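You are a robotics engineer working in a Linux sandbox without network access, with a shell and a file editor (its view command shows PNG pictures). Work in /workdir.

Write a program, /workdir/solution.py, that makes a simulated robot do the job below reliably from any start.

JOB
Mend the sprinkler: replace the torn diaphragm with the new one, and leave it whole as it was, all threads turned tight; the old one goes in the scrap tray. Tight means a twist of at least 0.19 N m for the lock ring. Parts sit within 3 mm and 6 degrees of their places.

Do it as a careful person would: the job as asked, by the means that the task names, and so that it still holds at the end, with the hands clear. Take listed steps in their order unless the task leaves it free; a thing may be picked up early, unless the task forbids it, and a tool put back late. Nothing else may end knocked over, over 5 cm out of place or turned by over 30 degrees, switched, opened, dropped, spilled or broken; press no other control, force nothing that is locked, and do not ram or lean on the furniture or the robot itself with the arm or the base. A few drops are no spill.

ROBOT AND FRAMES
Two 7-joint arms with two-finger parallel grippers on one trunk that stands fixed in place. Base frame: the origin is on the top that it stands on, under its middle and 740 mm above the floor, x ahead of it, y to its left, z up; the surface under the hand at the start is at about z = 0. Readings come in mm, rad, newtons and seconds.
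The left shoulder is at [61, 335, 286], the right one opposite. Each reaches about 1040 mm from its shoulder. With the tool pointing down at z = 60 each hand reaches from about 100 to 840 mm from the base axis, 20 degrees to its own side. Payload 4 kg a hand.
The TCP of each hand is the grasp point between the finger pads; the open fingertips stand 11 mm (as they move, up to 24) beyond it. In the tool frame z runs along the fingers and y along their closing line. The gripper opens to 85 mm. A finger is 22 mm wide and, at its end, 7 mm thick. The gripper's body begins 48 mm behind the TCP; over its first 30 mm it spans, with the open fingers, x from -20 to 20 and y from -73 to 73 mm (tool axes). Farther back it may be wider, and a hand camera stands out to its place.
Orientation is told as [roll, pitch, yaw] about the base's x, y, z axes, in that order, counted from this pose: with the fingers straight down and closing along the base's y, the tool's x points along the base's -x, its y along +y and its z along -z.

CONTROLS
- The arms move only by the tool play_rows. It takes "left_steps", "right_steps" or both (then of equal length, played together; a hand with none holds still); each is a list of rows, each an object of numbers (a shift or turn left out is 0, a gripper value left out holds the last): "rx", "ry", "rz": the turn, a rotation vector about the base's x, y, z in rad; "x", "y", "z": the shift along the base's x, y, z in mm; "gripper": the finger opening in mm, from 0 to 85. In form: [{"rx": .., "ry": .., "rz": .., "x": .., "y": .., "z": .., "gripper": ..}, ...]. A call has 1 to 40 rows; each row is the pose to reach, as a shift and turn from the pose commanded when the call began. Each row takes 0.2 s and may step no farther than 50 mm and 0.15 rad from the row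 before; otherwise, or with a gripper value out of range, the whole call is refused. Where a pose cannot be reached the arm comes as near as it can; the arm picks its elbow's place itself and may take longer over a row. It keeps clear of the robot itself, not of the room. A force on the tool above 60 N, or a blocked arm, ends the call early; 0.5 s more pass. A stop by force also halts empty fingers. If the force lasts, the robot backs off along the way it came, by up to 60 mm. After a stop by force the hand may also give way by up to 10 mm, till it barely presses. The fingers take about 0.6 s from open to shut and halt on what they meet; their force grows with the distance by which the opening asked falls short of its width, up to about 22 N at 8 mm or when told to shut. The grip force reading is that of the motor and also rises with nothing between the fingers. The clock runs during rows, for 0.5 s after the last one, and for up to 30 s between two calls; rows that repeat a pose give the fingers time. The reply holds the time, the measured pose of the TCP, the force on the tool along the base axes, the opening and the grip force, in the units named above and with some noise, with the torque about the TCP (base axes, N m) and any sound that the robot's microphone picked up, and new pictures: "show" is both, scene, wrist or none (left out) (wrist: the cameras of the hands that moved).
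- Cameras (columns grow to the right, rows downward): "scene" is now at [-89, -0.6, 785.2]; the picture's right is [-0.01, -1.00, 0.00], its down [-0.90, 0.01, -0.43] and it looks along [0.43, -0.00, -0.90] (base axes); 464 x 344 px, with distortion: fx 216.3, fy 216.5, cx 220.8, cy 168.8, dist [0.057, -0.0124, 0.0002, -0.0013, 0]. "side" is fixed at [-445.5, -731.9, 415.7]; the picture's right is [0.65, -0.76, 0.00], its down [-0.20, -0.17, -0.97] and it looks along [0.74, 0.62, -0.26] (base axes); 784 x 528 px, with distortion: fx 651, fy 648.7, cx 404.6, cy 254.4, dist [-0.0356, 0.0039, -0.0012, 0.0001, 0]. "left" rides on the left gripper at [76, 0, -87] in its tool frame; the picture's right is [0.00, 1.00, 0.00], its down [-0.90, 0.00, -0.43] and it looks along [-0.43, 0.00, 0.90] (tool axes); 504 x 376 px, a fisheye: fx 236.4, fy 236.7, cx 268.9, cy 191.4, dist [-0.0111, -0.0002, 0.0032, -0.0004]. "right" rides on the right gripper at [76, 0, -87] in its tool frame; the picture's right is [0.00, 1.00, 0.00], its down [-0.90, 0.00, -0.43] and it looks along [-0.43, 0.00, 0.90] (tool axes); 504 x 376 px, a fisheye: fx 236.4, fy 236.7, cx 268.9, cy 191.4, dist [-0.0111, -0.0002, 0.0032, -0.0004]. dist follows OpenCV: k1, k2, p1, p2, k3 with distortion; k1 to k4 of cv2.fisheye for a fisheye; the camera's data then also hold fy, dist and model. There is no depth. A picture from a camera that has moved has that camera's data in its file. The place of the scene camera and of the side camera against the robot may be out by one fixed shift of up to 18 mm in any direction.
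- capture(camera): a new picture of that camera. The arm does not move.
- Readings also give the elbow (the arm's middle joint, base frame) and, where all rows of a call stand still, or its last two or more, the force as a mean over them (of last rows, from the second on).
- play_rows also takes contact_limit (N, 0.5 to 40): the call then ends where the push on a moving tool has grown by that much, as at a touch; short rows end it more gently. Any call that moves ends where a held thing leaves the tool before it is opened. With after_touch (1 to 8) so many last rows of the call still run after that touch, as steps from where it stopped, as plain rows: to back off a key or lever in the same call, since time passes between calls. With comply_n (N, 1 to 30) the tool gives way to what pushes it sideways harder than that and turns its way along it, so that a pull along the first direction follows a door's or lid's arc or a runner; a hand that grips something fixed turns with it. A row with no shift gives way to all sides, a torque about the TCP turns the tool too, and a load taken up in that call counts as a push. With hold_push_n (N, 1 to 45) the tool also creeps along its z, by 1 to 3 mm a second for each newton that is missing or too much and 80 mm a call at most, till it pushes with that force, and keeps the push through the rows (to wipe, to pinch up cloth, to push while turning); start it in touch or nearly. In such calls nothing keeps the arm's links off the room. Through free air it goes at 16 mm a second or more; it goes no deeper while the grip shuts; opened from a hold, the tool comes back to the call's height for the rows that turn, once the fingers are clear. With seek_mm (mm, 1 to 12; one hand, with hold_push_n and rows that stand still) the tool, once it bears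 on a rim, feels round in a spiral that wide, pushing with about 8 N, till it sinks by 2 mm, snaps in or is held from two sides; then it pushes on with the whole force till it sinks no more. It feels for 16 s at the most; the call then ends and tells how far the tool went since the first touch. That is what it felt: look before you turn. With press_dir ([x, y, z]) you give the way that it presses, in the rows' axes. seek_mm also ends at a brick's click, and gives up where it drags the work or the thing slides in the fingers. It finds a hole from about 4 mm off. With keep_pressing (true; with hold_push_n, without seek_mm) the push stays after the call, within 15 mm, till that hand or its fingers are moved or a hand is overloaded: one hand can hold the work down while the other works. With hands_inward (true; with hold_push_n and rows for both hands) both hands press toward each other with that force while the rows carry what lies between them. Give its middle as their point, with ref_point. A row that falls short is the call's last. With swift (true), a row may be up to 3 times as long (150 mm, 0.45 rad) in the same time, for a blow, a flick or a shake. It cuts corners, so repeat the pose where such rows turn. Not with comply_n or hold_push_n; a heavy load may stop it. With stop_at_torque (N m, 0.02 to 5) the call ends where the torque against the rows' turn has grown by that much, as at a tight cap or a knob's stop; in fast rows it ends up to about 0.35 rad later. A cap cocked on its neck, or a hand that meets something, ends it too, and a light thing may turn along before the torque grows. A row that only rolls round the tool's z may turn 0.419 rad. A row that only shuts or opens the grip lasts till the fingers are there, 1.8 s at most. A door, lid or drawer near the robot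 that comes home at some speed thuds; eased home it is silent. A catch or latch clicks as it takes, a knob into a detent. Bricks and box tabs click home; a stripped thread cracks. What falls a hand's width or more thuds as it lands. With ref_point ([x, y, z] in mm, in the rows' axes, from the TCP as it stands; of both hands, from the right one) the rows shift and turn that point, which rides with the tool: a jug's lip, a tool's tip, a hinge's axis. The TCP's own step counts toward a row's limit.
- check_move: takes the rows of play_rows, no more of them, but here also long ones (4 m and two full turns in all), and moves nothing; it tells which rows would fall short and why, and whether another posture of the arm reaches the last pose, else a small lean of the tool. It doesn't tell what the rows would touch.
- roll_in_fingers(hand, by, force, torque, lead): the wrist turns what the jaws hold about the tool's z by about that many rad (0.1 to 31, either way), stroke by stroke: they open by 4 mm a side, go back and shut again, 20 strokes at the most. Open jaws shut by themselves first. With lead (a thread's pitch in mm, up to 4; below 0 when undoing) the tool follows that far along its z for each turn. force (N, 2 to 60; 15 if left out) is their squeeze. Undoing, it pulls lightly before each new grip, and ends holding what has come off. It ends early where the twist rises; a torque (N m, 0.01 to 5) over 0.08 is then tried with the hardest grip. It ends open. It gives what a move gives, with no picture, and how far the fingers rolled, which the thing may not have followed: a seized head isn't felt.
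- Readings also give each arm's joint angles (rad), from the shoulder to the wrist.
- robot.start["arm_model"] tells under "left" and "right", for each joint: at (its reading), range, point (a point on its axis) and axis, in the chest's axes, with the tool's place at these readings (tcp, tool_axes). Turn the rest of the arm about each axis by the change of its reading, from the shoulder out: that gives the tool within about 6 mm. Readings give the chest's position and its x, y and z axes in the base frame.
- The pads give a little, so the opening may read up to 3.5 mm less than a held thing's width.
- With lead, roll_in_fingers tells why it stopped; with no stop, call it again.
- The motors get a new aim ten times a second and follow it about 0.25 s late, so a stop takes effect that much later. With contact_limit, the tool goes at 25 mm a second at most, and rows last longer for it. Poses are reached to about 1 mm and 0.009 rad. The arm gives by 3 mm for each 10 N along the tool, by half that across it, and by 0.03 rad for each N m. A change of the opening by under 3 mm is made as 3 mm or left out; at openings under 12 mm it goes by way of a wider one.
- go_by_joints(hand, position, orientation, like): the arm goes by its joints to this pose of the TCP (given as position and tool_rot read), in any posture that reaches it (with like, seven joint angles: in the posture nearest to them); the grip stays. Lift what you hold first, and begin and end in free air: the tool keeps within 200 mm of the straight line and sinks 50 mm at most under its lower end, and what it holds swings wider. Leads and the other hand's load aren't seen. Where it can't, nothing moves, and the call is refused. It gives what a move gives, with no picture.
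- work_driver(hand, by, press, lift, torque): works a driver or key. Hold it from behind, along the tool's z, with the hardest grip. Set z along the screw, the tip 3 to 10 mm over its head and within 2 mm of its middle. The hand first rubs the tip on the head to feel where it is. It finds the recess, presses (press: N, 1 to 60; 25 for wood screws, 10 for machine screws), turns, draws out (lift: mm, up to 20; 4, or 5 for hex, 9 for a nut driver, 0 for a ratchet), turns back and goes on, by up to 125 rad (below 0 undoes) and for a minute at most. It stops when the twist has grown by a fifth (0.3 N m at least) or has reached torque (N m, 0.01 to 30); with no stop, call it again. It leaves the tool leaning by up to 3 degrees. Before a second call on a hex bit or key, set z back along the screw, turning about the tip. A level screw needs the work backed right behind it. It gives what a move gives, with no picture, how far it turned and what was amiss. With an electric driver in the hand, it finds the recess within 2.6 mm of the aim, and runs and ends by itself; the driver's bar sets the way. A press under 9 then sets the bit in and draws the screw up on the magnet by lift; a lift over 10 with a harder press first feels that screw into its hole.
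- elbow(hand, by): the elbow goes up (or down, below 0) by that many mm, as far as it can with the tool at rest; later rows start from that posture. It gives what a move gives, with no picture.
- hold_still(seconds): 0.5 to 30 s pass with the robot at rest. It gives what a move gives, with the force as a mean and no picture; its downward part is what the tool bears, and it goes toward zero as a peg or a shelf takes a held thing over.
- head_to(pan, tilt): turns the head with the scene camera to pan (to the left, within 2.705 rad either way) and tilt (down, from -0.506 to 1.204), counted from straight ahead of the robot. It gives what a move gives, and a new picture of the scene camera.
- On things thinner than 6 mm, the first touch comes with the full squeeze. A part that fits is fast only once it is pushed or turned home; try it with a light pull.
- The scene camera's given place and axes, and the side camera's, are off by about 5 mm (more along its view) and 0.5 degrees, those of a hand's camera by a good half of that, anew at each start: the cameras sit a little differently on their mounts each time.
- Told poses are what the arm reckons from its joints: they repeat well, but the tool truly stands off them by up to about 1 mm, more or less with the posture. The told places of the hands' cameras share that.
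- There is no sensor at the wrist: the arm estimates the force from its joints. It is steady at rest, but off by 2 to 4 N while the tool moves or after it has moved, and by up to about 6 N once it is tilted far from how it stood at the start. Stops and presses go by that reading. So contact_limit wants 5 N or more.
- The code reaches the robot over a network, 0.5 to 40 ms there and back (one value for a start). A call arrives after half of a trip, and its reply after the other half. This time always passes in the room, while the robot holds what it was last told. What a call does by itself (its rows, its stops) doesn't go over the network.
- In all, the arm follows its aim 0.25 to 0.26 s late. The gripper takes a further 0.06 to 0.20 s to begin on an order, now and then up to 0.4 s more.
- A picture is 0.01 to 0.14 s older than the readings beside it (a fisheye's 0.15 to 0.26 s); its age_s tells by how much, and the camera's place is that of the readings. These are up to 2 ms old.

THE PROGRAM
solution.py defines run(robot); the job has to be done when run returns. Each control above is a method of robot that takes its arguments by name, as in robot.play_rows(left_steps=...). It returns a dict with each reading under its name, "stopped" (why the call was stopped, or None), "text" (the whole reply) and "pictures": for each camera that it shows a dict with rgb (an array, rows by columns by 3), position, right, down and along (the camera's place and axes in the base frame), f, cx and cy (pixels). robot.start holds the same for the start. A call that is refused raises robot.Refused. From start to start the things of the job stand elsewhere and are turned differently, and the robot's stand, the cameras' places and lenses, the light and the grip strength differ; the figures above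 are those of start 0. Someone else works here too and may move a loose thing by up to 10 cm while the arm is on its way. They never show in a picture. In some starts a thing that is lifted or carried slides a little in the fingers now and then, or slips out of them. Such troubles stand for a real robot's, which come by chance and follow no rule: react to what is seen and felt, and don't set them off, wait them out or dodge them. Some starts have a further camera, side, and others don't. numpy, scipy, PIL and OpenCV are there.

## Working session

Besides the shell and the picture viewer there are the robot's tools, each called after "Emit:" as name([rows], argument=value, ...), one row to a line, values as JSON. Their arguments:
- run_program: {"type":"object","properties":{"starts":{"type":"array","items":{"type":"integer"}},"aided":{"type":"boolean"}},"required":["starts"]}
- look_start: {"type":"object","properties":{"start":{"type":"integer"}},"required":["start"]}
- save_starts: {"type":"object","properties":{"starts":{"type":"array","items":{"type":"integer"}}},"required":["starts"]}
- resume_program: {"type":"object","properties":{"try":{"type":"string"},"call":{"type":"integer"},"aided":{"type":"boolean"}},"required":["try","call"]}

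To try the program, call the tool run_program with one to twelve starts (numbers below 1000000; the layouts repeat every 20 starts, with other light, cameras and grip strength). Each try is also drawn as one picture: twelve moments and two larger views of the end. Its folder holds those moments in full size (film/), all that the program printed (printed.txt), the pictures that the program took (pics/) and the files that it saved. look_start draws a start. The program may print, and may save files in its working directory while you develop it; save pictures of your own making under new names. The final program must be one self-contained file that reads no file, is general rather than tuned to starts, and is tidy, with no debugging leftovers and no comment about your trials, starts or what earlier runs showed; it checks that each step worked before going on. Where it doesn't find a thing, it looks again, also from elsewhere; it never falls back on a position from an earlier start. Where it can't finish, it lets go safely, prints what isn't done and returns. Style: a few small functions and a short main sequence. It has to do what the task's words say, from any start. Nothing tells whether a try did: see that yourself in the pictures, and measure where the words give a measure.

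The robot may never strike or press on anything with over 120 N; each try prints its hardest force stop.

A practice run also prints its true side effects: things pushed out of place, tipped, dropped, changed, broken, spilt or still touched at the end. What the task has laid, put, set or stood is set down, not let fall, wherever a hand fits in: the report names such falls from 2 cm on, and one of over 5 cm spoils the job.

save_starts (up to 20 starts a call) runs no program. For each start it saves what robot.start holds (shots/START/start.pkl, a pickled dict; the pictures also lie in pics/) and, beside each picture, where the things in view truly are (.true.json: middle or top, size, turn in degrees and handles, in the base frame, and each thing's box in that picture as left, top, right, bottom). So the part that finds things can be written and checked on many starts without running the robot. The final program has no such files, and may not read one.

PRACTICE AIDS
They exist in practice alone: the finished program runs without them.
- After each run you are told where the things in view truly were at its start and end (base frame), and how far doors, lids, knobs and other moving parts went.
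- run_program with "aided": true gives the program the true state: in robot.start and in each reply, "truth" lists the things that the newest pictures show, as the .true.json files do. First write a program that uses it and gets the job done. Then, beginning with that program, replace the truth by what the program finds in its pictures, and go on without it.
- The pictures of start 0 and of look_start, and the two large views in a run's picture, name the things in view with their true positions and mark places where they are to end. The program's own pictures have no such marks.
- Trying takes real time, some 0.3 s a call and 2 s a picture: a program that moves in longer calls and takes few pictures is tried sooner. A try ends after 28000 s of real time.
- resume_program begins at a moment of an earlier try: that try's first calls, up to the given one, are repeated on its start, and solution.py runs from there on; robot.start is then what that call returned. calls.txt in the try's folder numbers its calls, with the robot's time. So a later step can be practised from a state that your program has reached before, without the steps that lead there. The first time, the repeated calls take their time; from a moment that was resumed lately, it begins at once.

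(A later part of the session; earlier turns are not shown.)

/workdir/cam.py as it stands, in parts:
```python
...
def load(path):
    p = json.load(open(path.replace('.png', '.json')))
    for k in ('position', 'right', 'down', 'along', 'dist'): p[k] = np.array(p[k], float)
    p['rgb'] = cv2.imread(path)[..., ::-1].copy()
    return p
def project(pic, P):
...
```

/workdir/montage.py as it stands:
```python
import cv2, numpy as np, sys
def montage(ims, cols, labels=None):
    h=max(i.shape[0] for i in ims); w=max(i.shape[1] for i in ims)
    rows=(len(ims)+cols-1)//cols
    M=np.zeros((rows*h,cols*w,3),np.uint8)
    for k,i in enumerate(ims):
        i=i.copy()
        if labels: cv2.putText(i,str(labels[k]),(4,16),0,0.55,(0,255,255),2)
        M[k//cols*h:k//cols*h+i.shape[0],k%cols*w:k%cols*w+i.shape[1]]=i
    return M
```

Emit:
run_program(starts=[16,18], aided=true)

```text
start 16: the program ran to its end; ended at 72 s after 77 calls; force stops 0; side effects: none; picture: runs/014_start16/film.png
truly, at the start (base frame, mm): diaphragm middle [39.0, -170.0, 11.0], turned -80.0 degrees; valve bonnet middle [110.0, 20.0, 80.0], turned -90.0 degrees; lock ring middle [110.0, 20.0, 60.0], turned -90.0 degrees; valve scrap top [235.0, -180.0, 4.0], turned -90.0 degrees; leaflet middle [429.0, -19.0, 133.0], turned -86.0 degrees; scrap tray middle [235.0, -180.0, 11.0], turned -90.0 degrees
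truly, at the end (base frame, mm): diaphragm middle [39.0, -170.0, 11.0], turned -80.0 degrees; valve bonnet middle [110.0, 20.0, 80.0], turned -90.0 degrees; lock ring middle [110.0, 20.0, 60.0], turned -90.0 degrees; valve scrap top [235.0, -180.0, 4.0], turned -90.0 degrees; scrap tray middle [235.0, -180.0, 11.0], turned -90.0 degrees; leaflet middle [429.0, -19.0, 133.0], turned -86.0 degrees
 [ 330. -600.  400.] err [0.1 0.  0.2] dq [ 0.06 -0.01  0.08  0.   -0.01 -0.    0.02] q [-1.044  0.176 -0.321  1.375  0.058  1.595 -1.911] t 15.7 []
goj left [330. 600. 400.] err [ 0.1 -0.3  0. ] dq [ 0.07 -0.01  0.09  0.   -0.02 -0.    0.03] q [-1.04   0.176 -0.311  1.375  0.051  1.599 -1.902] t 29.1 []
goj left [150.  20. 400.] err [-0.1  0.2  0.1] dq [-0.08  0.   -0.08 -0.    0.    0.   -0.  ] q [ 0.817  0.038 -0.482  1.529  0.014  1.581 -1.3  ] t 35.8 []
 left p [129.8  20.5 199.6] rot [-0.002, -0.003, -3.14] w 85.3 f [ 0.5  0.6 -2. ] tq [-0.14, -0.1, 0.05] gf 0.0
[ 0.962  0.194 -0.443  2.049  0.099  0.923 -1.459]
      T: diaphragm [39, -170, 11] y-80 t0; bonnet [110, 20, 80] y-90 t0; lock ring [110, 20, 60] y-90 t0
goj left [110.  20. 160.] err [-0.4 -0.2 -0.7] dq [ 0.01  0.    0.01 -0.   -0.01 -0.    0.  ] q [ 1.08   0.26  -0.391  2.133  0.136  0.775 -1.559] t 38.6 []
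      T: diaphragm [39, -170, 11] y-80 t0; bonnet [110, 20, 80] y-90 t0; lock ring [110, 20, 60] y-90 t0
85 120 -1.2:ok -1.0:ok -0.8:ok -0.6:ok -0.4:ok -0.2:ok -0.0:ok 0.2:ok 0.4:ok 0.6:ok 0.8:ok 1.0:ok 1.2:ok 
85 72 -1.2:ok -1.0:ok -0.8:ok -0.6:ok -0.4:ok -0.2:ok -0.0:ok 0.2:ok 0.4:ok 0.6:ok 0.8:ok 1.0:ok 1.2:ok 
70 120 -1.2:ok -1.0:ok -0.8:ok -0.6:ok -0.4:ok -0.2:ok -0.0:ok 0.2:ok 0.4:ok 0.6:ok 0.8:ok 1.0:ok 1.2:ok 
70 72 -1.2:ok -1.0:ok -0.8:ok -0.6:ok -0.4:ok -0.2:ok -0.0:ok 0.2:ok 0.4:ok 0.6:ok 0.8:ok 1.0:ok 1.2:ok 
[ 1.161  0.524 -0.34   1.665  0.197  0.993 -1.569]
goj left [  39. -170.  150.] err [-0.2  0.4 -0.6] dq [ 0.02 -0.    0.02  0.   -0.02 -0.    0.01] q [ 1.381  0.639 -0.375  1.543  0.258  1.011 -1.827] t 46.8 []
3.141592653589793 every row is in reach
      T: diaphragm [39, -170, 11] y-80 t0; bonnet [110, 20, 80] y-90 t0; lock ring [110, 20, 60] y-90 t0
goj left [  39. -170.  150.] err [ 0.   0.1 -0.3] dq [-0. -0. -0.  0.  0. -0. -0.] q [ 1.363  0.642 -0.403  1.543  0.281  1.012 -2.587] t 49.7 []
-2.4 every row is in reach
goj left [  39. -170.  150.] err [0.  0.1 0.2] dq [-0.03  0.01 -0.05 -0.    0.04  0.01 -0.03] q [ 1.337  0.653 -0.45   1.538  0.316  1.025  2.841] t 66.1 []
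-1.57 every row is in reach
goj left [  39. -170.  150.] err [-0.2  0.5 -0.6] dq [-0.01  0.   -0.01 -0.    0.01  0.   -0.01] q [ 1.36   0.646 -0.414  1.539  0.291  1.019  2.091] t 69.0 []
-0.8 every row is in reach
goj left [  39. -170.  150.] err [ 0.1  0.5 -0.3] dq [-0.   -0.   -0.    0.01  0.   -0.01 -0.  ] q [ 1.365  0.639 -0.401  1.548  0.281  1.007  1.297] t 72.1 []
0 every row is in reach

start 18: the program ran to its end; ended at 61 s after 77 calls; force stops 0; side effects: none; picture: runs/014_start18/film.png
truly, at the start (base frame, mm): diaphragm middle [-5.0, -208.0, 11.0], turned -109.0 degrees; valve bonnet middle [110.0, -30.0, 80.0], turned -90.0 degrees; lock ring middle [110.0, -30.0, 60.0], turned -90.0 degrees; valve scrap top [235.0, -230.0, 4.0], turned -90.0 degrees; leaflet middle [320.0, 86.0, 133.0], turned -94.0 degrees; scrap tray middle [235.0, -230.0, 11.0], turned -90.0 degrees
truly, at the end (base frame, mm): diaphragm middle [-5.0, -208.0, 11.0], turned -109.0 degrees; valve bonnet middle [110.0, -30.0, 80.0], turned -90.0 degrees; lock ring middle [110.0, -30.0, 60.0], turned -90.0 degrees; valve scrap top [235.0, -230.0, 4.0], turned -90.0 degrees; scrap tray middle [235.0, -230.0, 11.0], turned -90.0 degrees; leaflet middle [320.0, 86.0, 133.0], turned -94.0 degrees
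.3  0.  -0.2] dq [ 0.05 -0.    0.06  0.   -0.01  0.    0.01] q [-1.056  0.18  -0.337  1.374  0.059  1.6   -1.913] t 5.8 []
goj left [330. 600. 400.] err [ 0.1 -0.6 -0.2] dq [ 0.08 -0.01  0.1   0.01 -0.02 -0.    0.03] q [-1.025  0.175 -0.297  1.377  0.051  1.597 -1.902] t 18.9 []
goj left [150. -30. 400.] err [-0.1  0.4 -0.2] dq [-0.03 -0.   -0.04  0.01  0.01 -0.01 -0.01] q [ 0.965  0.155 -0.435  1.408  0.068  1.588 -1.396] t 25.8 []
 left p [129.2 -30.  199.7] rot [-0.003, 0.002, -3.14] w 85.1 f [-0.7  0.4  0.7] tq [-0.13, -0.04, 0.07] gf 0.2
[ 1.037  0.302 -0.435  1.909  0.155  0.965 -1.545]
      T: diaphragm [-5, -208, 11] y-109 t0; bonnet [110, -30, 80] y-90 t0; lock ring [110, -30, 60] y-90 t0
goj left [110. -30. 160.] err [-0.2  0.   0.1] dq [ 0.01 -0.    0.01 -0.   -0.    0.   -0.  ] q [ 1.133  0.356 -0.387  1.988  0.182  0.833 -1.623] t 28.4 []
      T: diaphragm [-5, -208, 11] y-109 t0; bonnet [110, -30, 80] y-90 t0; lock ring [110, -30, 60] y-90 t0
85 120 -1.2:ok -1.0:ok -0.8:ok -0.6:ok -0.4:ok -0.2:ok -0.0:ok 0.2:ok 0.4:ok 0.6:ok 0.8:ok 1.0:ok 1.2:ok 
85 72 -1.2:ok -1.0:ok -0.8:ok -0.6:ok -0.4:ok -0.2:ok -0.0:ok 0.2:ok 0.4:ok 0.6:ok 0.8:ok 1.0:ok 1.2:ok 
70 120 -1.2:ok -1.0:ok -0.8:ok -0.6:ok -0.4:ok -0.2:ok -0.0:ok 0.2:ok 0.4:ok 0.6:ok 0.8:ok 1.0:ok 1.2:ok 
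70 72 -1.2:ok -1.0:ok -0.8:ok -0.6:ok -0.4:ok -0.2:ok -0.0:ok 0.2:ok 0.4:ok 0.6:ok 0.8:ok 1.0:ok 1.2:ok 
[ 1.155  0.525 -0.353  1.669  0.209  0.991 -1.583]
goj left [  -5. -208.  150.] err [-0.2 -0.2  0. ] dq [ 0.01 -0.    0.03 -0.   -0.02 -0.    0.02] q [ 1.482  0.724 -0.372  1.375  0.274  1.094 -1.888] t 35.6 []
3.141592653589793 every row is in reach
      T: diaphragm [-5, -208, 11] y-109 t0; bonnet [110, -30, 80] y-90 t0; lock ring [110, -30, 60] y-90 t0
goj left [  -5. -208.  150.] err [-0.1 -0.3 -0.1] dq [ 0.   -0.    0.01 -0.   -0.01 -0.    0.  ] q [ 1.471  0.726 -0.391  1.377  0.29   1.094 -2.649] t 38.5 []
-2.4 every row is in reach
goj left [  -5. -208.  150.] err [ 0.3 -0.3 -0.3] dq [-0.03  0.01 -0.06  0.    0.04  0.   -0.03] q [ 1.438  0.737 -0.456  1.379  0.339  1.1    2.768] t 54.7 []
-1.57 every row is in reach
goj left [  -5. -208.  150.] err [-0.4  0.1 -0.3] dq [-0.01  0.   -0.02 -0.    0.01  0.01 -0.01] q [ 1.459  0.731 -0.417  1.375  0.309  1.101  2.023] t 57.6 []
-0.8 every row is in reach
goj left [  -5. -208.  150.] err [-0.2 -0.1 -0.1] dq [-0.01  0.01 -0.02 -0.    0.01  0.01 -0.01] q [ 1.459  0.733 -0.415  1.374  0.307  1.101  1.22 ] t 60.6 []
0 every row is in reach
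```

```bash
cd /workdir; python3 -c "
from cam import *
from montage import *
import glob, itertools
def box(im,p,lo,hi,col=(0,0,255)):
    C=np.array(list(itertools.product(*zip(lo,hi))),float)
    for i in range(8):
        for j in range(i):
            if (C[i]!=C[j]).sum()==1:
                pts=project(p,np.linspace(C[i],C[j],12))
                cv2.polylines(im,[(pts*16).astype(np.int32)],False,col,1,cv2.LINE_AA,4)
ims=[]
for s in (16,18):
    for f in sorted(glob.glob(f'runs/014_start{s}/pics/*left.png'))[1:]:
        p=load(f); im=p['rgb'][...,::-1].copy(); box(im,p,(-100,-25,95),(72,25,113)); ims.append(im)
cv2.imwrite('v/a.png',montage(ims,3))
"
```

```text
(no output)
```

View /workdir/v/a.png

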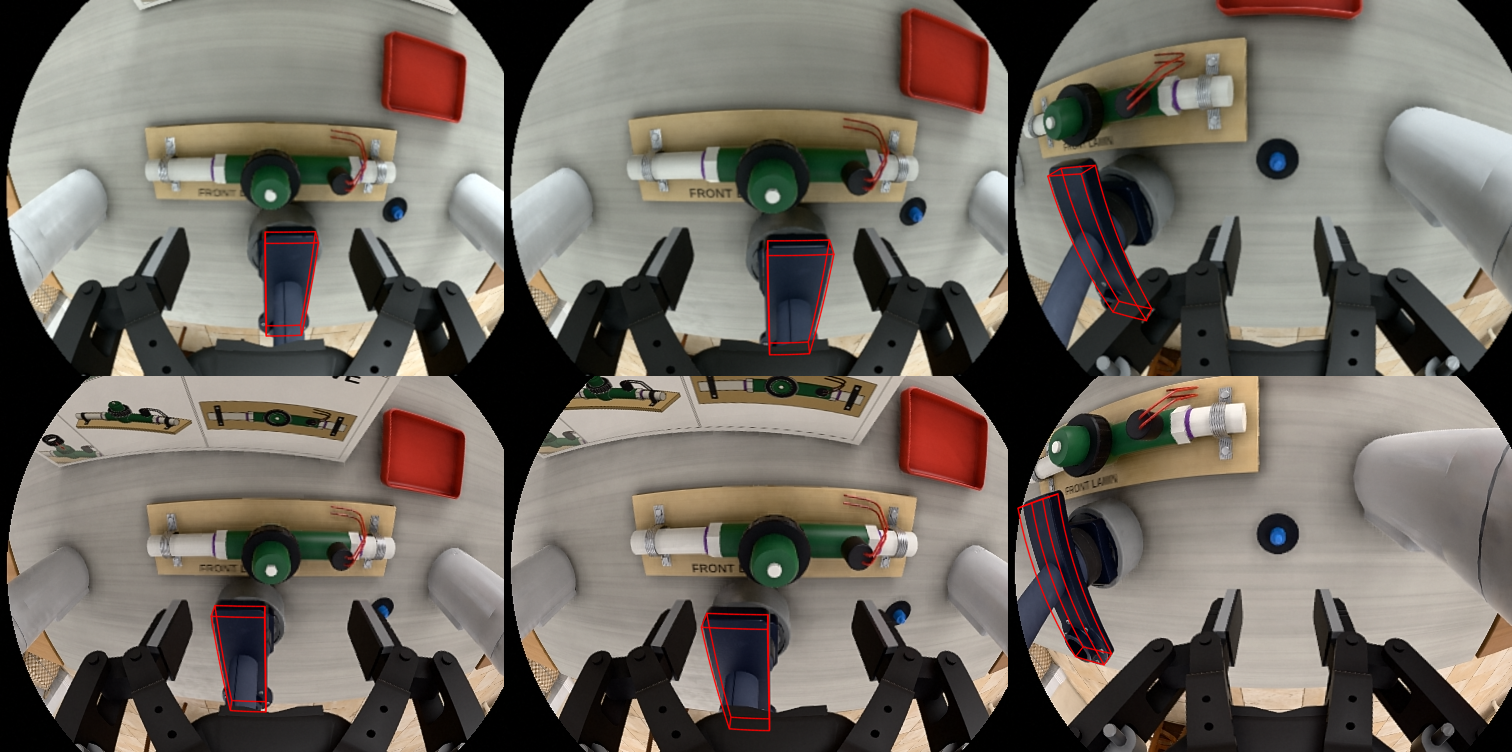

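```bash
cd /workdir; cat > t1.py <<'E'
from cam import *
from montage import *
import glob, json
from scipy.optimize import minimize
def leaf_pts(c, yaw, S, Z, foot, lean):
    a=np.radians(yaw); ex=np.array([np.cos(a),np.sin(a),0]); ey=np.array([-np.sin(a),np.cos(a),0])
    return np.array([c[0],c[1],0])+S[...,None]*ex+(foot+Z*lean)[...,None]*ey+Z[...,None]*np.array([0,0,1.])
def warp(p,P):
    uv=project(p,P).astype(np.float32); return cv2.remap(p['rgb'],uv[...,0],uv[...,1],cv2.INTER_LINEAR).astype(np.float32)
S,Z=np.meshgrid(np.arange(-230,231,1.0),np.arange(290,-20,-1.0))
a=load('runs/002_start1/pics/003_left.png'); b=load('runs/002_start1/pics/015_left.png'); c=load('runs/002_start1/pics/013_left.png'); d=load('runs/002_start1/pics/017_left.png')
def cost(x):
    P=leaf_pts((604,216),-87,S,Z,*x)[200:280,60:400]
    w=[warp(p,P).mean(2) for p in (a,b,c,d)]
    w=[(i-i.mean())/i.std() for i in w]
    return np.var(w,axis=0).mean()
r=minimize(cost,[-95,0.5],method='Nelder-Mead',options=dict(initial_simplex=[[-95,.5],[-92,.5],[-95,.55]])); print(r.x,r.fun)
ims=[warp(a,leaf_pts((604,216),-87,S,Z,*r.x))]
acc=[]
for k in range(20):
    p=load(f'shots/{k}/pics/000_scene.png'); t={x['name']:x for x in json.load(open(f'shots/{k}/pics/000_scene.true.json'))['things']}['leaflet']
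    acc.append(warp(p,leaf_pts(t['centre'],t['yaw'],S,Z,*r.x)))
ims+= [acc[2],np.median(acc,0)]
cv2.imwrite('v/a.png',montage([i.astype(np.uint8)[...,::-1] for i in ims],3))
E
python3 t1.py
```

```text
[-103.02618364    0.5844674 ] 0.020622383803129196
```

View /workdir/v/a.png

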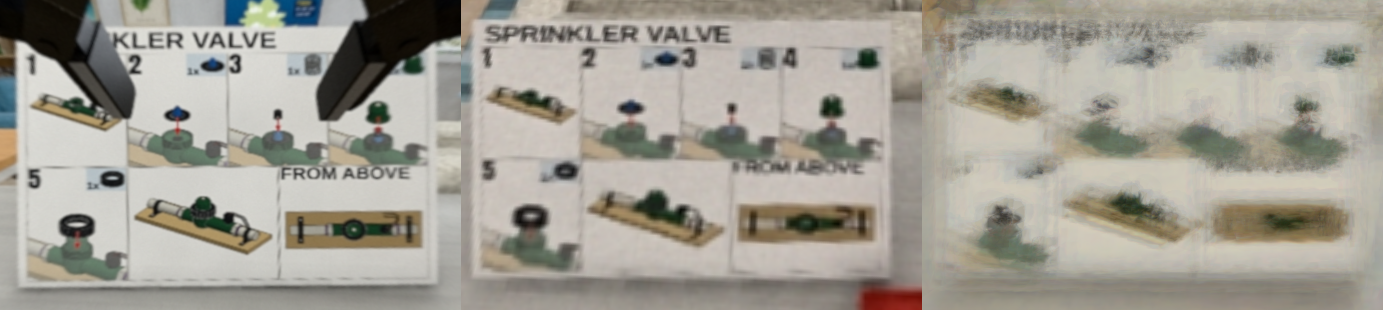

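```bash
cd /workdir; cat > t2.py <<'E'
exec(open('t1.py').read().split("def cost")[0])
# darkness map of the leaflet in 20 mm cells
p=load('shots/2/pics/000_scene.png')
S,Z=np.meshgrid(np.arange(-230,231,1.0),np.arange(290,-20,-1.0))
w=warp(p,leaf_pts((453,60),-90,S,Z,-100,0.577))
ref=warp(a,leaf_pts((604,216),-87,S,Z,-103,0.584))
r=cv2.matchTemplate(w.mean(2),ref.mean(2)[130:280,30:430],cv2.TM_CCOEFF_NORMED); dy,dx=np.unravel_index(r.argmax(),r.shape); print(dy-130,dx-30,r.max())
w=np.roll(w,(130-dy,30-dx),(0,1))
g=w[30:290,20:440]; paper=np.percentile(g.reshape(-1,3),80,axis=0); print(paper)
g=cv2.resize(cv2.GaussianBlur(g,(0,0),4),(21,13),interpolation=cv2.INTER_AREA)/paper
for row in g.mean(2): print('    "'+''.join(str(int(round(np.clip(1-v,0,.9)*10))) for v in row).replace('0','.')+'",')
# colours
p=load('runs/002_start1/pics/021_right.png')
for n,P in dict(table=(180,120,0),board=(225,200,12),green=(260,75,45),white=(260,220,42),ring=(236,120,70),dome=(260,131,93),knob=(260,120,98),tray=(385,-80,4),disc=(171,-118,3),stem=(171,-133,18)).items():
    u,v=project(p,np.array(P)+[-2,0,0]).round().astype(int); print(n,p['rgb'][v-1:v+2,u-1:u+2].reshape(-1,3).mean(0).round())
E
python3 t2.py
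```

```text
-5 -8 0.9634628
[200. 192. 185.]
    "1333322323223.......1",
    "1....21.143111331.152",
    ".....1...11..111..121",
    "1343...1.........11.1",
    ".12431.32...11...43..",
    ".....1353223431224311",
    "1...12234422444234441",
    "2..152.......12222211",
    ".....12233..........1",
    "..54.1346751.34455541",
    "1153...12344134466541",
    "135441....11......111",
    "223332122111121111233",
table [165. 165. 156.]
board [180. 160. 124.]
green [32. 71. 48.]
white [220. 223. 218.]
ring [17. 23. 25.]
dome [37. 88. 59.]
knob [220. 225. 221.]
tray [194.  58.  47.]
disc [27. 30. 36.]
stem [ 33. 100. 178.]
```

```bash
cd /workdir && ls && cat cam.py && cat lib0.py && cat montage.py
```

```text
cam.py
e1.py
e10.py
e11.py
e2.py
e3.py
e4.py
e5.py
e6.py
e7.py
e8.py
e9.py
lib0.py
montage.py
pics
runs
shots
solution.py
start0
t1.py
t2.py
v
import numpy as np, cv2, json
def load(path):
    p = json.load(open(path.replace('.png', '.json')))
    for k in ('position', 'right', 'down', 'along', 'dist'): p[k] = np.array(p[k], float)
    p['rgb'] = cv2.imread(path)[..., ::-1].copy()
    return p
def project(pic, P):
    d = np.asarray(P, float) - pic['position']
    x, y, z = d @ pic['right'], d @ pic['down'], d @ pic['along']
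    k = pic['dist']
    if pic['model'] == 'fisheye':
        r = np.hypot(x, y) + 1e-9
        t = np.arctan2(r, z); t2 = t * t
        s = t * (1 + t2 * (k[0] + t2 * (k[1] + t2 * (k[2] + t2 * k[3])))) / r
        u, v = x * s, y * s
    else:
        z = np.maximum(z, 1e-3)
        x, y = x / z, y / z
        r2 = x * x + y * y
        s = 1 + r2 * (k[0] + r2 * (k[1] + r2 * k[4]))
        u = x * s + 2 * k[2] * x * y + k[3] * (r2 + 2 * x * x)
        v = y * s + k[2] * (r2 + 2 * y * y) + 2 * k[3] * x * y
    return np.stack([pic['cx'] + pic['f'] * u, pic['cy'] + pic['fy'] * v], -1)
def ray(pic, uv):
    K = np.array([[pic['f'], 0, pic['cx']], [0, pic['fy'], pic['cy']], [0, 0, 1]])
    uv = np.asarray(uv, float).reshape(-1, 1, 2)
    n = (cv2.fisheye.undistortPoints if pic['model'] == 'fisheye' else cv2.undistortPoints)(uv, K, pic['dist']).reshape(-1, 2)
    d = n[:, :1] * pic['right'] + n[:, 1:] * pic['down'] + pic['along']
    return d / np.linalg.norm(d, axis=1, keepdims=True)
def on_plane(pic, uv, z):
    d = ray(pic, uv)
    return pic['position'] + d * ((z - pic['position'][2]) / d[:, 2:])
def ortho(pic, c, z, half, res):
    """rows: -x, cols: -y"""
    hx, hy = (half, half) if np.isscalar(half) else half
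    gx = c[0] - np.arange(-hx, hx + res / 2, res); gy = c[1] - np.arange(-hy, hy + res / 2, res)
    X, Y = np.meshgrid(gx, gy, indexing='ij')
    uv = project(pic, np.stack([X, Y, np.full_like(X, z)], -1)).astype(np.float32)
    return cv2.remap(pic['rgb'], uv[..., 0], uv[..., 1], cv2.INTER_CUBIC), gx, gy
def triangulate(obs):
    A = np.zeros((3, 3)); b = np.zeros(3)
    for pic, uv in obs:
        d = ray(pic, uv)[0]; M = np.eye(3) - np.outer(d, d); A += M; b += M @ pic['position']
    return np.linalg.solve(A, b)
import numpy as np, cv2, pickle
from scipy.spatial.transform import Rotation as Rot
R0 = np.diag([-1.0, 1.0, -1.0])
def ori(roll=0, pitch=0, yaw=0):
    return Rot.from_euler('xyz', [roll, pitch, yaw]).as_matrix() @ R0
def rpy(R):
    return Rot.from_matrix(R @ R0).as_euler('xyz')
class Hand:
    def __init__(s, robot, name, st):
        s.robot, s.name, s.st = robot, name, st
    def upd(s, r):
        s.st.update({k: v for k, v in r.items()})
        return r
    @property
    def p(s): return np.array(s.st[s.name + '_position'], float)
    @property
    def R(s): return ori(*s.st[s.name + '_tool_rot'])
    @property
    def w(s): return s.st[s.name + '_width']
    @property
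    def f(s): return np.array(s.st[s.name + '_contact_force'], float)
    @property
    def q(s): return np.array(s.st[s.name + '_joint angles'], float)
    def rows(s, rows, **kw):
        return s.upd(s.robot.play_rows(**{s.name + '_steps': rows}, **kw))
    def plan(s, p=None, R=None, step=45, turn=0.14, grip=None):
        d = np.zeros(3) if p is None else np.asarray(p, float) - s.p
        w = np.zeros(3) if R is None else Rot.from_matrix(R @ s.R.T).as_rotvec()
        n = int(max(1, np.ceil(np.linalg.norm(d) / step), np.ceil(np.linalg.norm(w) / turn)))
        rows = [dict(zip(('x', 'y', 'z', 'rx', 'ry', 'rz'), map(float, np.r_[d, w] * (k + 1) / n))) for k in range(n)]
        if grip is not None:
            for r in rows: r['gripper'] = grip
        return rows
    def move(s, p=None, R=None, step=45, turn=0.14, grip=None, **kw):
        r = s.rows(s.plan(p, R, step, turn, grip), **kw)
        if extra(r) and not r['stopped']: print('NOTE', s.name, p, extra(r))
        if r['stopped']: print('STOP', r['stopped'][:90], extra(r)[1:])
        return r
    def grip(s, g, n=3):
        return s.rows([{'gripper': g}] * n)
    def look(s):
        r = s.robot.capture(camera=s.name)
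        truth(r)
        return r['pictures'][s.name]
    def say(s, tag=''):
        print(tag, s.name, 'p', s.p, 'rot', s.st[s.name + '_tool_rot'], 'w', s.w, 'f', s.f, 'tq', s.st[s.name + '_torque'], 'gf', s.st[s.name + '_gripper_force'])
CAM = np.array([76, 0, -87.0])
def tcp_for_cam(c, R): return np.asarray(c, float) - R @ CAM
def truth(r, skip=('leaflet', 'valve scrap', 'scrap tray')):
    out = {}; line = []
    for t in r.get('truth', []) if isinstance(r.get('truth'), list) else r.get('truth', {}).get('things', []):
        out[t['name']] = t
        if t['name'] not in skip: line.append('%s %s y%d t%d' % (t['name'].replace('valve ',''), [int(v) for v in t['centre']], t['yaw'], t['tilt']))
    print('      T:', '; '.join(line))
    return out
def extra(r):
    return [l for l in r['text'].split('\n') if not l.startswith(('left_', 'right_', 'chest', 'head', 'time')) and 'joints allow' not in l]
def fk(m, q, chest=np.array([0, 0, 285.7])):
    R, t, axes, pts = np.eye(3), np.zeros(3), [], []
    for a, p, dq in zip(np.array(m['axis']), np.array(m['point']), q - np.array(m['at'])):
        axes.append(R @ a); pts.append(R @ p + t + chest)
        Ri = Rot.from_rotvec(a / np.linalg.norm(a) * dq).as_matrix()
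        R, t = R @ Ri, t + R @ (p - Ri @ p)
    return R @ np.array(m['tcp']) + t + chest, R @ np.array(m['tool_axes']).T, np.array(axes), np.array(pts)
def ik(m, p, R, q3=-0.4):
    p = np.asarray(p, float)
    sh = np.array(m['point'][0]); sg = np.sign(m['axis'][0][2])
    q = np.array([sg * np.arctan2(p[1] - sh[1], p[0] - sh[0]), 0.6, q3, 1.7, 0.0, 0.85, 0.0])
    pp, RR, ax, pts = fk(m, q)
    q[6] = Rot.from_matrix(R @ RR.T).as_rotvec() @ ax[6]
    free = [0, 1, 3, 4, 5, 6]
    for _ in range(60):
        pp, RR, ax, pts = fk(m, q)
        e = np.r_[(p - pp) / 300, Rot.from_matrix(R @ RR.T).as_rotvec()]
        if np.abs(e).max() < 1e-4: break
        J = np.vstack([np.cross(ax, pp - pts).T / 300, ax.T])[:, free]
        dq = np.linalg.solve(J.T @ J + 1e-4 * np.eye(6), J.T @ e)
        q[free] += dq * min(1, 0.4 / np.abs(dq).max())
    q = (q + np.pi) % (2 * np.pi) - np.pi
    return q, np.abs(e).max()
def goj(H, p, R, q3=-0.4):
    q, e = ik(H.model, p, R, q3)
    r = H.upd(H.robot.go_by_joints(hand=H.name, position=[float(v) for v in p], orientation=[float(v) for v in rpy(R)], like=[float(v) for v in q]))
    print('goj', H.name, np.round(p), 'err', np.round(H.p - p, 1), 'dq', np.round(H.q - q, 2), 'q', H.q, 't', r['time'], extra(r))
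    return r
class Arm(Hand):
    """tracks the commanded pose"""
    def __init__(s, robot, name, st):
        Hand.__init__(s, robot, name, st); s.model = st['arm_model'][name]; s.ap, s.aR = s.p, s.R
    def jump(s, p, R, q3=-0.4):
        goj(s, np.array(p, float), R, q3); s.ap, s.aR = np.array(p, float), R
    def go(s, p=None, R=None, step=45, turn=0.14, grip=None, hold=0, **kw):
        p = s.ap if p is None else np.array(p, float); R = s.aR if R is None else R
        d = p - s.ap; w = Rot.from_matrix(R @ s.aR.T).as_rotvec()
        n = int(max(1, np.ceil(np.linalg.norm(d) / step), np.ceil(np.linalg.norm(w) / turn)))
        rows = [dict(zip(('x', 'y', 'z', 'rx', 'ry', 'rz'), map(float, np.r_[d, w] * (k + 1) / n))) for k in range(n)]
        if grip is not None:
            for r in rows: r['gripper'] = grip
        r = s.rows(rows + [rows[-1]] * hold, **kw)
        if (r['stopped'] or extra(r)) and 'changed by as much' not in r['text']:
            print('NOTE', s.name, np.round(p, 1), [e[:150] for e in extra(r)])
        t = 1
        if r['stopped']:
            if np.linalg.norm(w) > 0.05: t = Rot.from_matrix(s.R @ s.aR.T).as_rotvec() @ w / (w @ w)
            elif d @ d > 0: t = (s.p - s.ap) @ d / (d @ d)
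        s.ap, s.aR = s.ap + t * d, Rot.from_rotvec(t * w).as_matrix() @ s.aR
        return r
    def z(s, z, **kw): return s.go([s.ap[0], s.ap[1], z], **kw)
def T(r, *names):
    return [(t['name'], t['centre'], t['yaw'], t['tilt']) for t in r['truth'] if t['name'] in names]
import cv2, numpy as np, sys
def montage(ims, cols, labels=None):
    h=max(i.shape[0] for i in ims); w=max(i.shape[1] for i in ims)
    rows=(len(ims)+cols-1)//cols
    M=np.zeros((rows*h,cols*w,3),np.uint8)
    for k,i in enumerate(ims):
        i=i.copy()
        if labels: cv2.putText(i,str(labels[k]),(4,16),0,0.55,(0,255,255),2)
        M[k//cols*h:k//cols*h+i.shape[0],k%cols*w:k%cols*w+i.shape[1]]=i
    return M
```

```bash
cd /workdir && cat shots/1/pics/000_scene.true.json && cat shots/1/pics/000_scene.json && ls runs && ls shots/*/pics | head -40
```

```text
{"time_s": 0.0, "things": [{"name": "diaphragm", "centre": [171.0, -133.0, 11.0], "size": [44.0, 44.0, 22.0], "yaw": -86.0, "tilt": 0, "foot_top_z": [0.0, 22.0], "box": [267, 206, 280, 219]}, {"name": "valve bonnet", "centre": [260.0, 120.0, 80.0], "size": [44.0, 44.0, 37.0], "yaw": -90.0, "tilt": 0, "foot_top_z": [61.0, 98.0], "box": [198, 161, 209, 174]}, {"name": "lock ring", "centre": [260.0, 120.0, 60.0], "size": [60.0, 60.0, 20.0], "yaw": -90.0, "tilt": 0, "foot_top_z": [50.0, 70.0], "box": [195, 161, 213, 179]}, {"name": "valve scrap", "top": [385.0, -80.0, 4.0], "size": [124.0, 94.0], "yaw": -90.0}, {"name": "leaflet", "centre": [604.0, 216.0, 133.0], "size": [420.0, 193.0, 265.0], "yaw": -87.0, "tilt": 0, "foot_top_z": [0.0, 265.0], "box": [136, 29, 257, 125]}, {"name": "scrap tray", "centre": [385.0, -80.0, 11.0], "size": [130.0, 100.0, 22.0], "yaw": -90.0, "tilt": 0, "foot_top_z": [0.0, 22.0], "box": [244, 140, 282, 170]}]}{"position":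 [-86.6, 12.4, 788.0], "right": [0.1655, -0.9862, 0.0], "down": [-0.871, -0.1462, -0.4691], "along": [0.4626, 0.0776, -0.8831], "f": 238.2, "cx": 220.8, "cy": 168.8, "fy": 238.3, "dist": [0.057, -0.0124, 0.0002, -0.0013, 0], "model": "radial", "age_s": 0.041}002_start1
003_start1
004_start1
005_start1
006_start1
007_start1
008_start1
009_start1
010_start1
011_start1
012_start1
013_start1
014_start16
014_start18
shots/0/pics:
000_left.json
000_left.png
000_left.true.json
000_right.json
000_right.png
000_right.true.json
000_scene.json
000_scene.png
000_scene.true.json
000_side.json
000_side.png
000_side.true.json

shots/1/pics:
000_left.json
000_left.png
000_left.true.json
000_right.json
000_right.png
000_right.true.json
000_scene.json
000_scene.png
000_scene.true.json
000_side.json
000_side.png
000_side.true.json

shots/10/pics:
000_left.json
000_left.png
000_left.true.json
000_right.json
000_right.png
000_right.true.json
000_scene.json
000_scene.png
000_scene.true.json
000_side.json
000_side.png
```

```bash
cd /workdir && python3 - <<'E'
import json,glob,pickle,numpy as np
for s in range(20):
    T={}
    for f in glob.glob(f'shots/{s}/pics/*.true.json'):
        for t in json.load(open(f))['things']: T[t['name']]=t
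    st=pickle.load(open(f'shots/{s}/start.pkl','rb'))
    g=lambda n:(tuple(int(v) for v in T[n]['centre'][:2]),int(T[n]['yaw'])) if n in T else None
    print(s,'V',g('lock ring'),'T',g('scrap tray'),'D',g('diaphragm'),'L',g('leaflet'),'hands',np.round(st['left_position']).astype(int),np.round(st['right_position']).astype(int),'head',st['head pan, tilt'],list(st['pictures']))
E
python3 - <<'E'
import cv2,sys
sys.path.insert(0,'/workdir')
from montage import montage
ims=[cv2.imread(f'/workdir/shots/{s}/pics/000_scene.png') for s in (0,3,8,12,17,18)]
cv2.imwrite('/workdir/v/m.png',montage(ims,3,[0,3,8,12,17,18]))
E
```

```text
0 V ((160, 20), -90) T None D ((126, -205), 53) L ((399, 142), -101) hands [536  92 274] [ 536 -478  275] head [-0.009, 1.122] ['scene', 'right', 'left', 'side']
1 V ((260, 120), -90) T ((385, -80), -90) D ((171, -133), -86) L ((604, 216), -87) hands [494 386 353] [ 361 -106  369] head [0.166, 1.082] ['scene', 'right', 'left', 'side']
2 V ((160, 20), -90) T ((285, -180), -90) D ((45, -194), -76) L ((453, 60), -90) hands [543  25 291] [ 410 -357  327] head [-0.065, 1.136] ['scene', 'right', 'left', 'side']
3 V ((420, 40), 180) T ((220, -85), 180) D ((230, 127), 146) L ((538, -237), 172) hands [399 229 287] [ 439 -136  333] head [0.452, 1.052] ['scene', 'right', 'left', 'side']
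4 V ((260, 120), -90) T ((342, -119), -74) D ((110, -22), 39) L ((570, 41), -84) hands [382 256 306] [375 -37 344] head [-0.035, 1.176] ['scene', 'right', 'left', 'side']
5 V ((310, 70), -90) T ((435, -130), -90) D ((200, -81), -101) L ((628, 159), -87) hands [497 220 277] [ 353 -130  375] head [-0.176, 1.082] ['scene', 'right', 'left', 'side']
6 V ((160, 120), -90) T ((285, -80), -90) D ((155, -85), -78) L ((445, 257), -94) hands [448 306 364] [376 -10 323] head [0.028, 1.18] ['scene', 'right', 'left', 'side']
7 V ((160, 70), -90) T ((245, -157), 92) D ((108, -150), 24) L ((477, 46), -101) hands [499 215 300] [ 424 -177  308] head [0.11, 1.187] ['scene', 'right', 'left', 'side']
8 V ((260, 70), -90) T ((385, -130), -90) D ((375, -18), 102) L ((594, 126), -95) hands [465 281 288] [ 499 -215  295] head [0.264, 1.059] ['scene', 'right', 'left', 'side']
9 V ((310, 70), -90) T ((435, -130), -90) D ((130, -79), -21) L ((579, 182), -103) hands [417 194 300] [ 430 -162  291] head [-0.122, 1.124] ['scene', 'right', 'left', 'side']
10 V ((260, 70), -90) T ((385, -130), -90) D ((200, -131), -171) L ((574, 204), -87) hands [431 163 303] [ 434 -153  311] head [0.26, 1.187] ['scene', 'right', 'left', 'side']
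11 V ((160, 120), -90) T ((251, -104), 81) D ((94, -198), 63) L ((481, 172), -81) hands [384 254 347] [366 -89 351] head [-0.314, 1.133] ['scene', 'right', 'left', 'side']
12 V ((210, 20), -90) T ((335, -180), -90) D ((96, -23), -164) L ((449, 121), -96) hands [361 105 371] [ 408 -211  364] head [-0.621, 1.107] ['scene', 'right', 'left', 'side']
13 V ((210, 70), -90) T ((285, -196), 86) D ((305, 40), -101) L ((534, 85), -86) hands [464 284 283] [366 -87 381] head [-0.304, 1.18] ['scene', 'right', 'left', 'side']
14 V ((260, 120), -90) T ((385, -80), -90) D ((402, 147), 45) L ((597, 97), -85) hands [443 315 314] [453 -81 306] head [-0.152, 1.201] ['scene', 'right', 'left', 'side']
15 V ((260, 120), -90) T ((385, -80), -90) D ((158, -123), 76) L ((538, 216), -87) hands [396 234 364] [456 -60 373] head [0.044, 1.084] ['scene', 'right', 'left', 'side']
16 V ((110, 20), -90) T ((235, -180), -90) D ((39, -170), -80) L ((429, -19), -86) hands [456  58 383] [ 421 -345  278] head [0.173, 1.201] ['scene', 'right', 'left', 'side']
17 V ((210, 170), -90) T ((335, -30), -90) D ((311, 225), 47) L ((528, 252), -96) hands [422 597 291] [375  25 319] head [-0.185, 1.201] ['scene', 'right', 'left', 'side']
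18 V ((110, -30), -90) T ((235, -230), -90) D ((-5, -208), -109) L ((320, 86), -94) hands [455 -68 384] [ 404 -526  280] head [-0.059, 1.201] ['scene', 'right', 'left', 'side']
19 V ((210, 70), -90) T ((335, -130), -90) D ((134, -149), -151) L ((441, 188), -73) hands [353 130 374] [ 439 -136  307] head [0.099, 1.197] ['scene', 'right', 'left', 'side']
```

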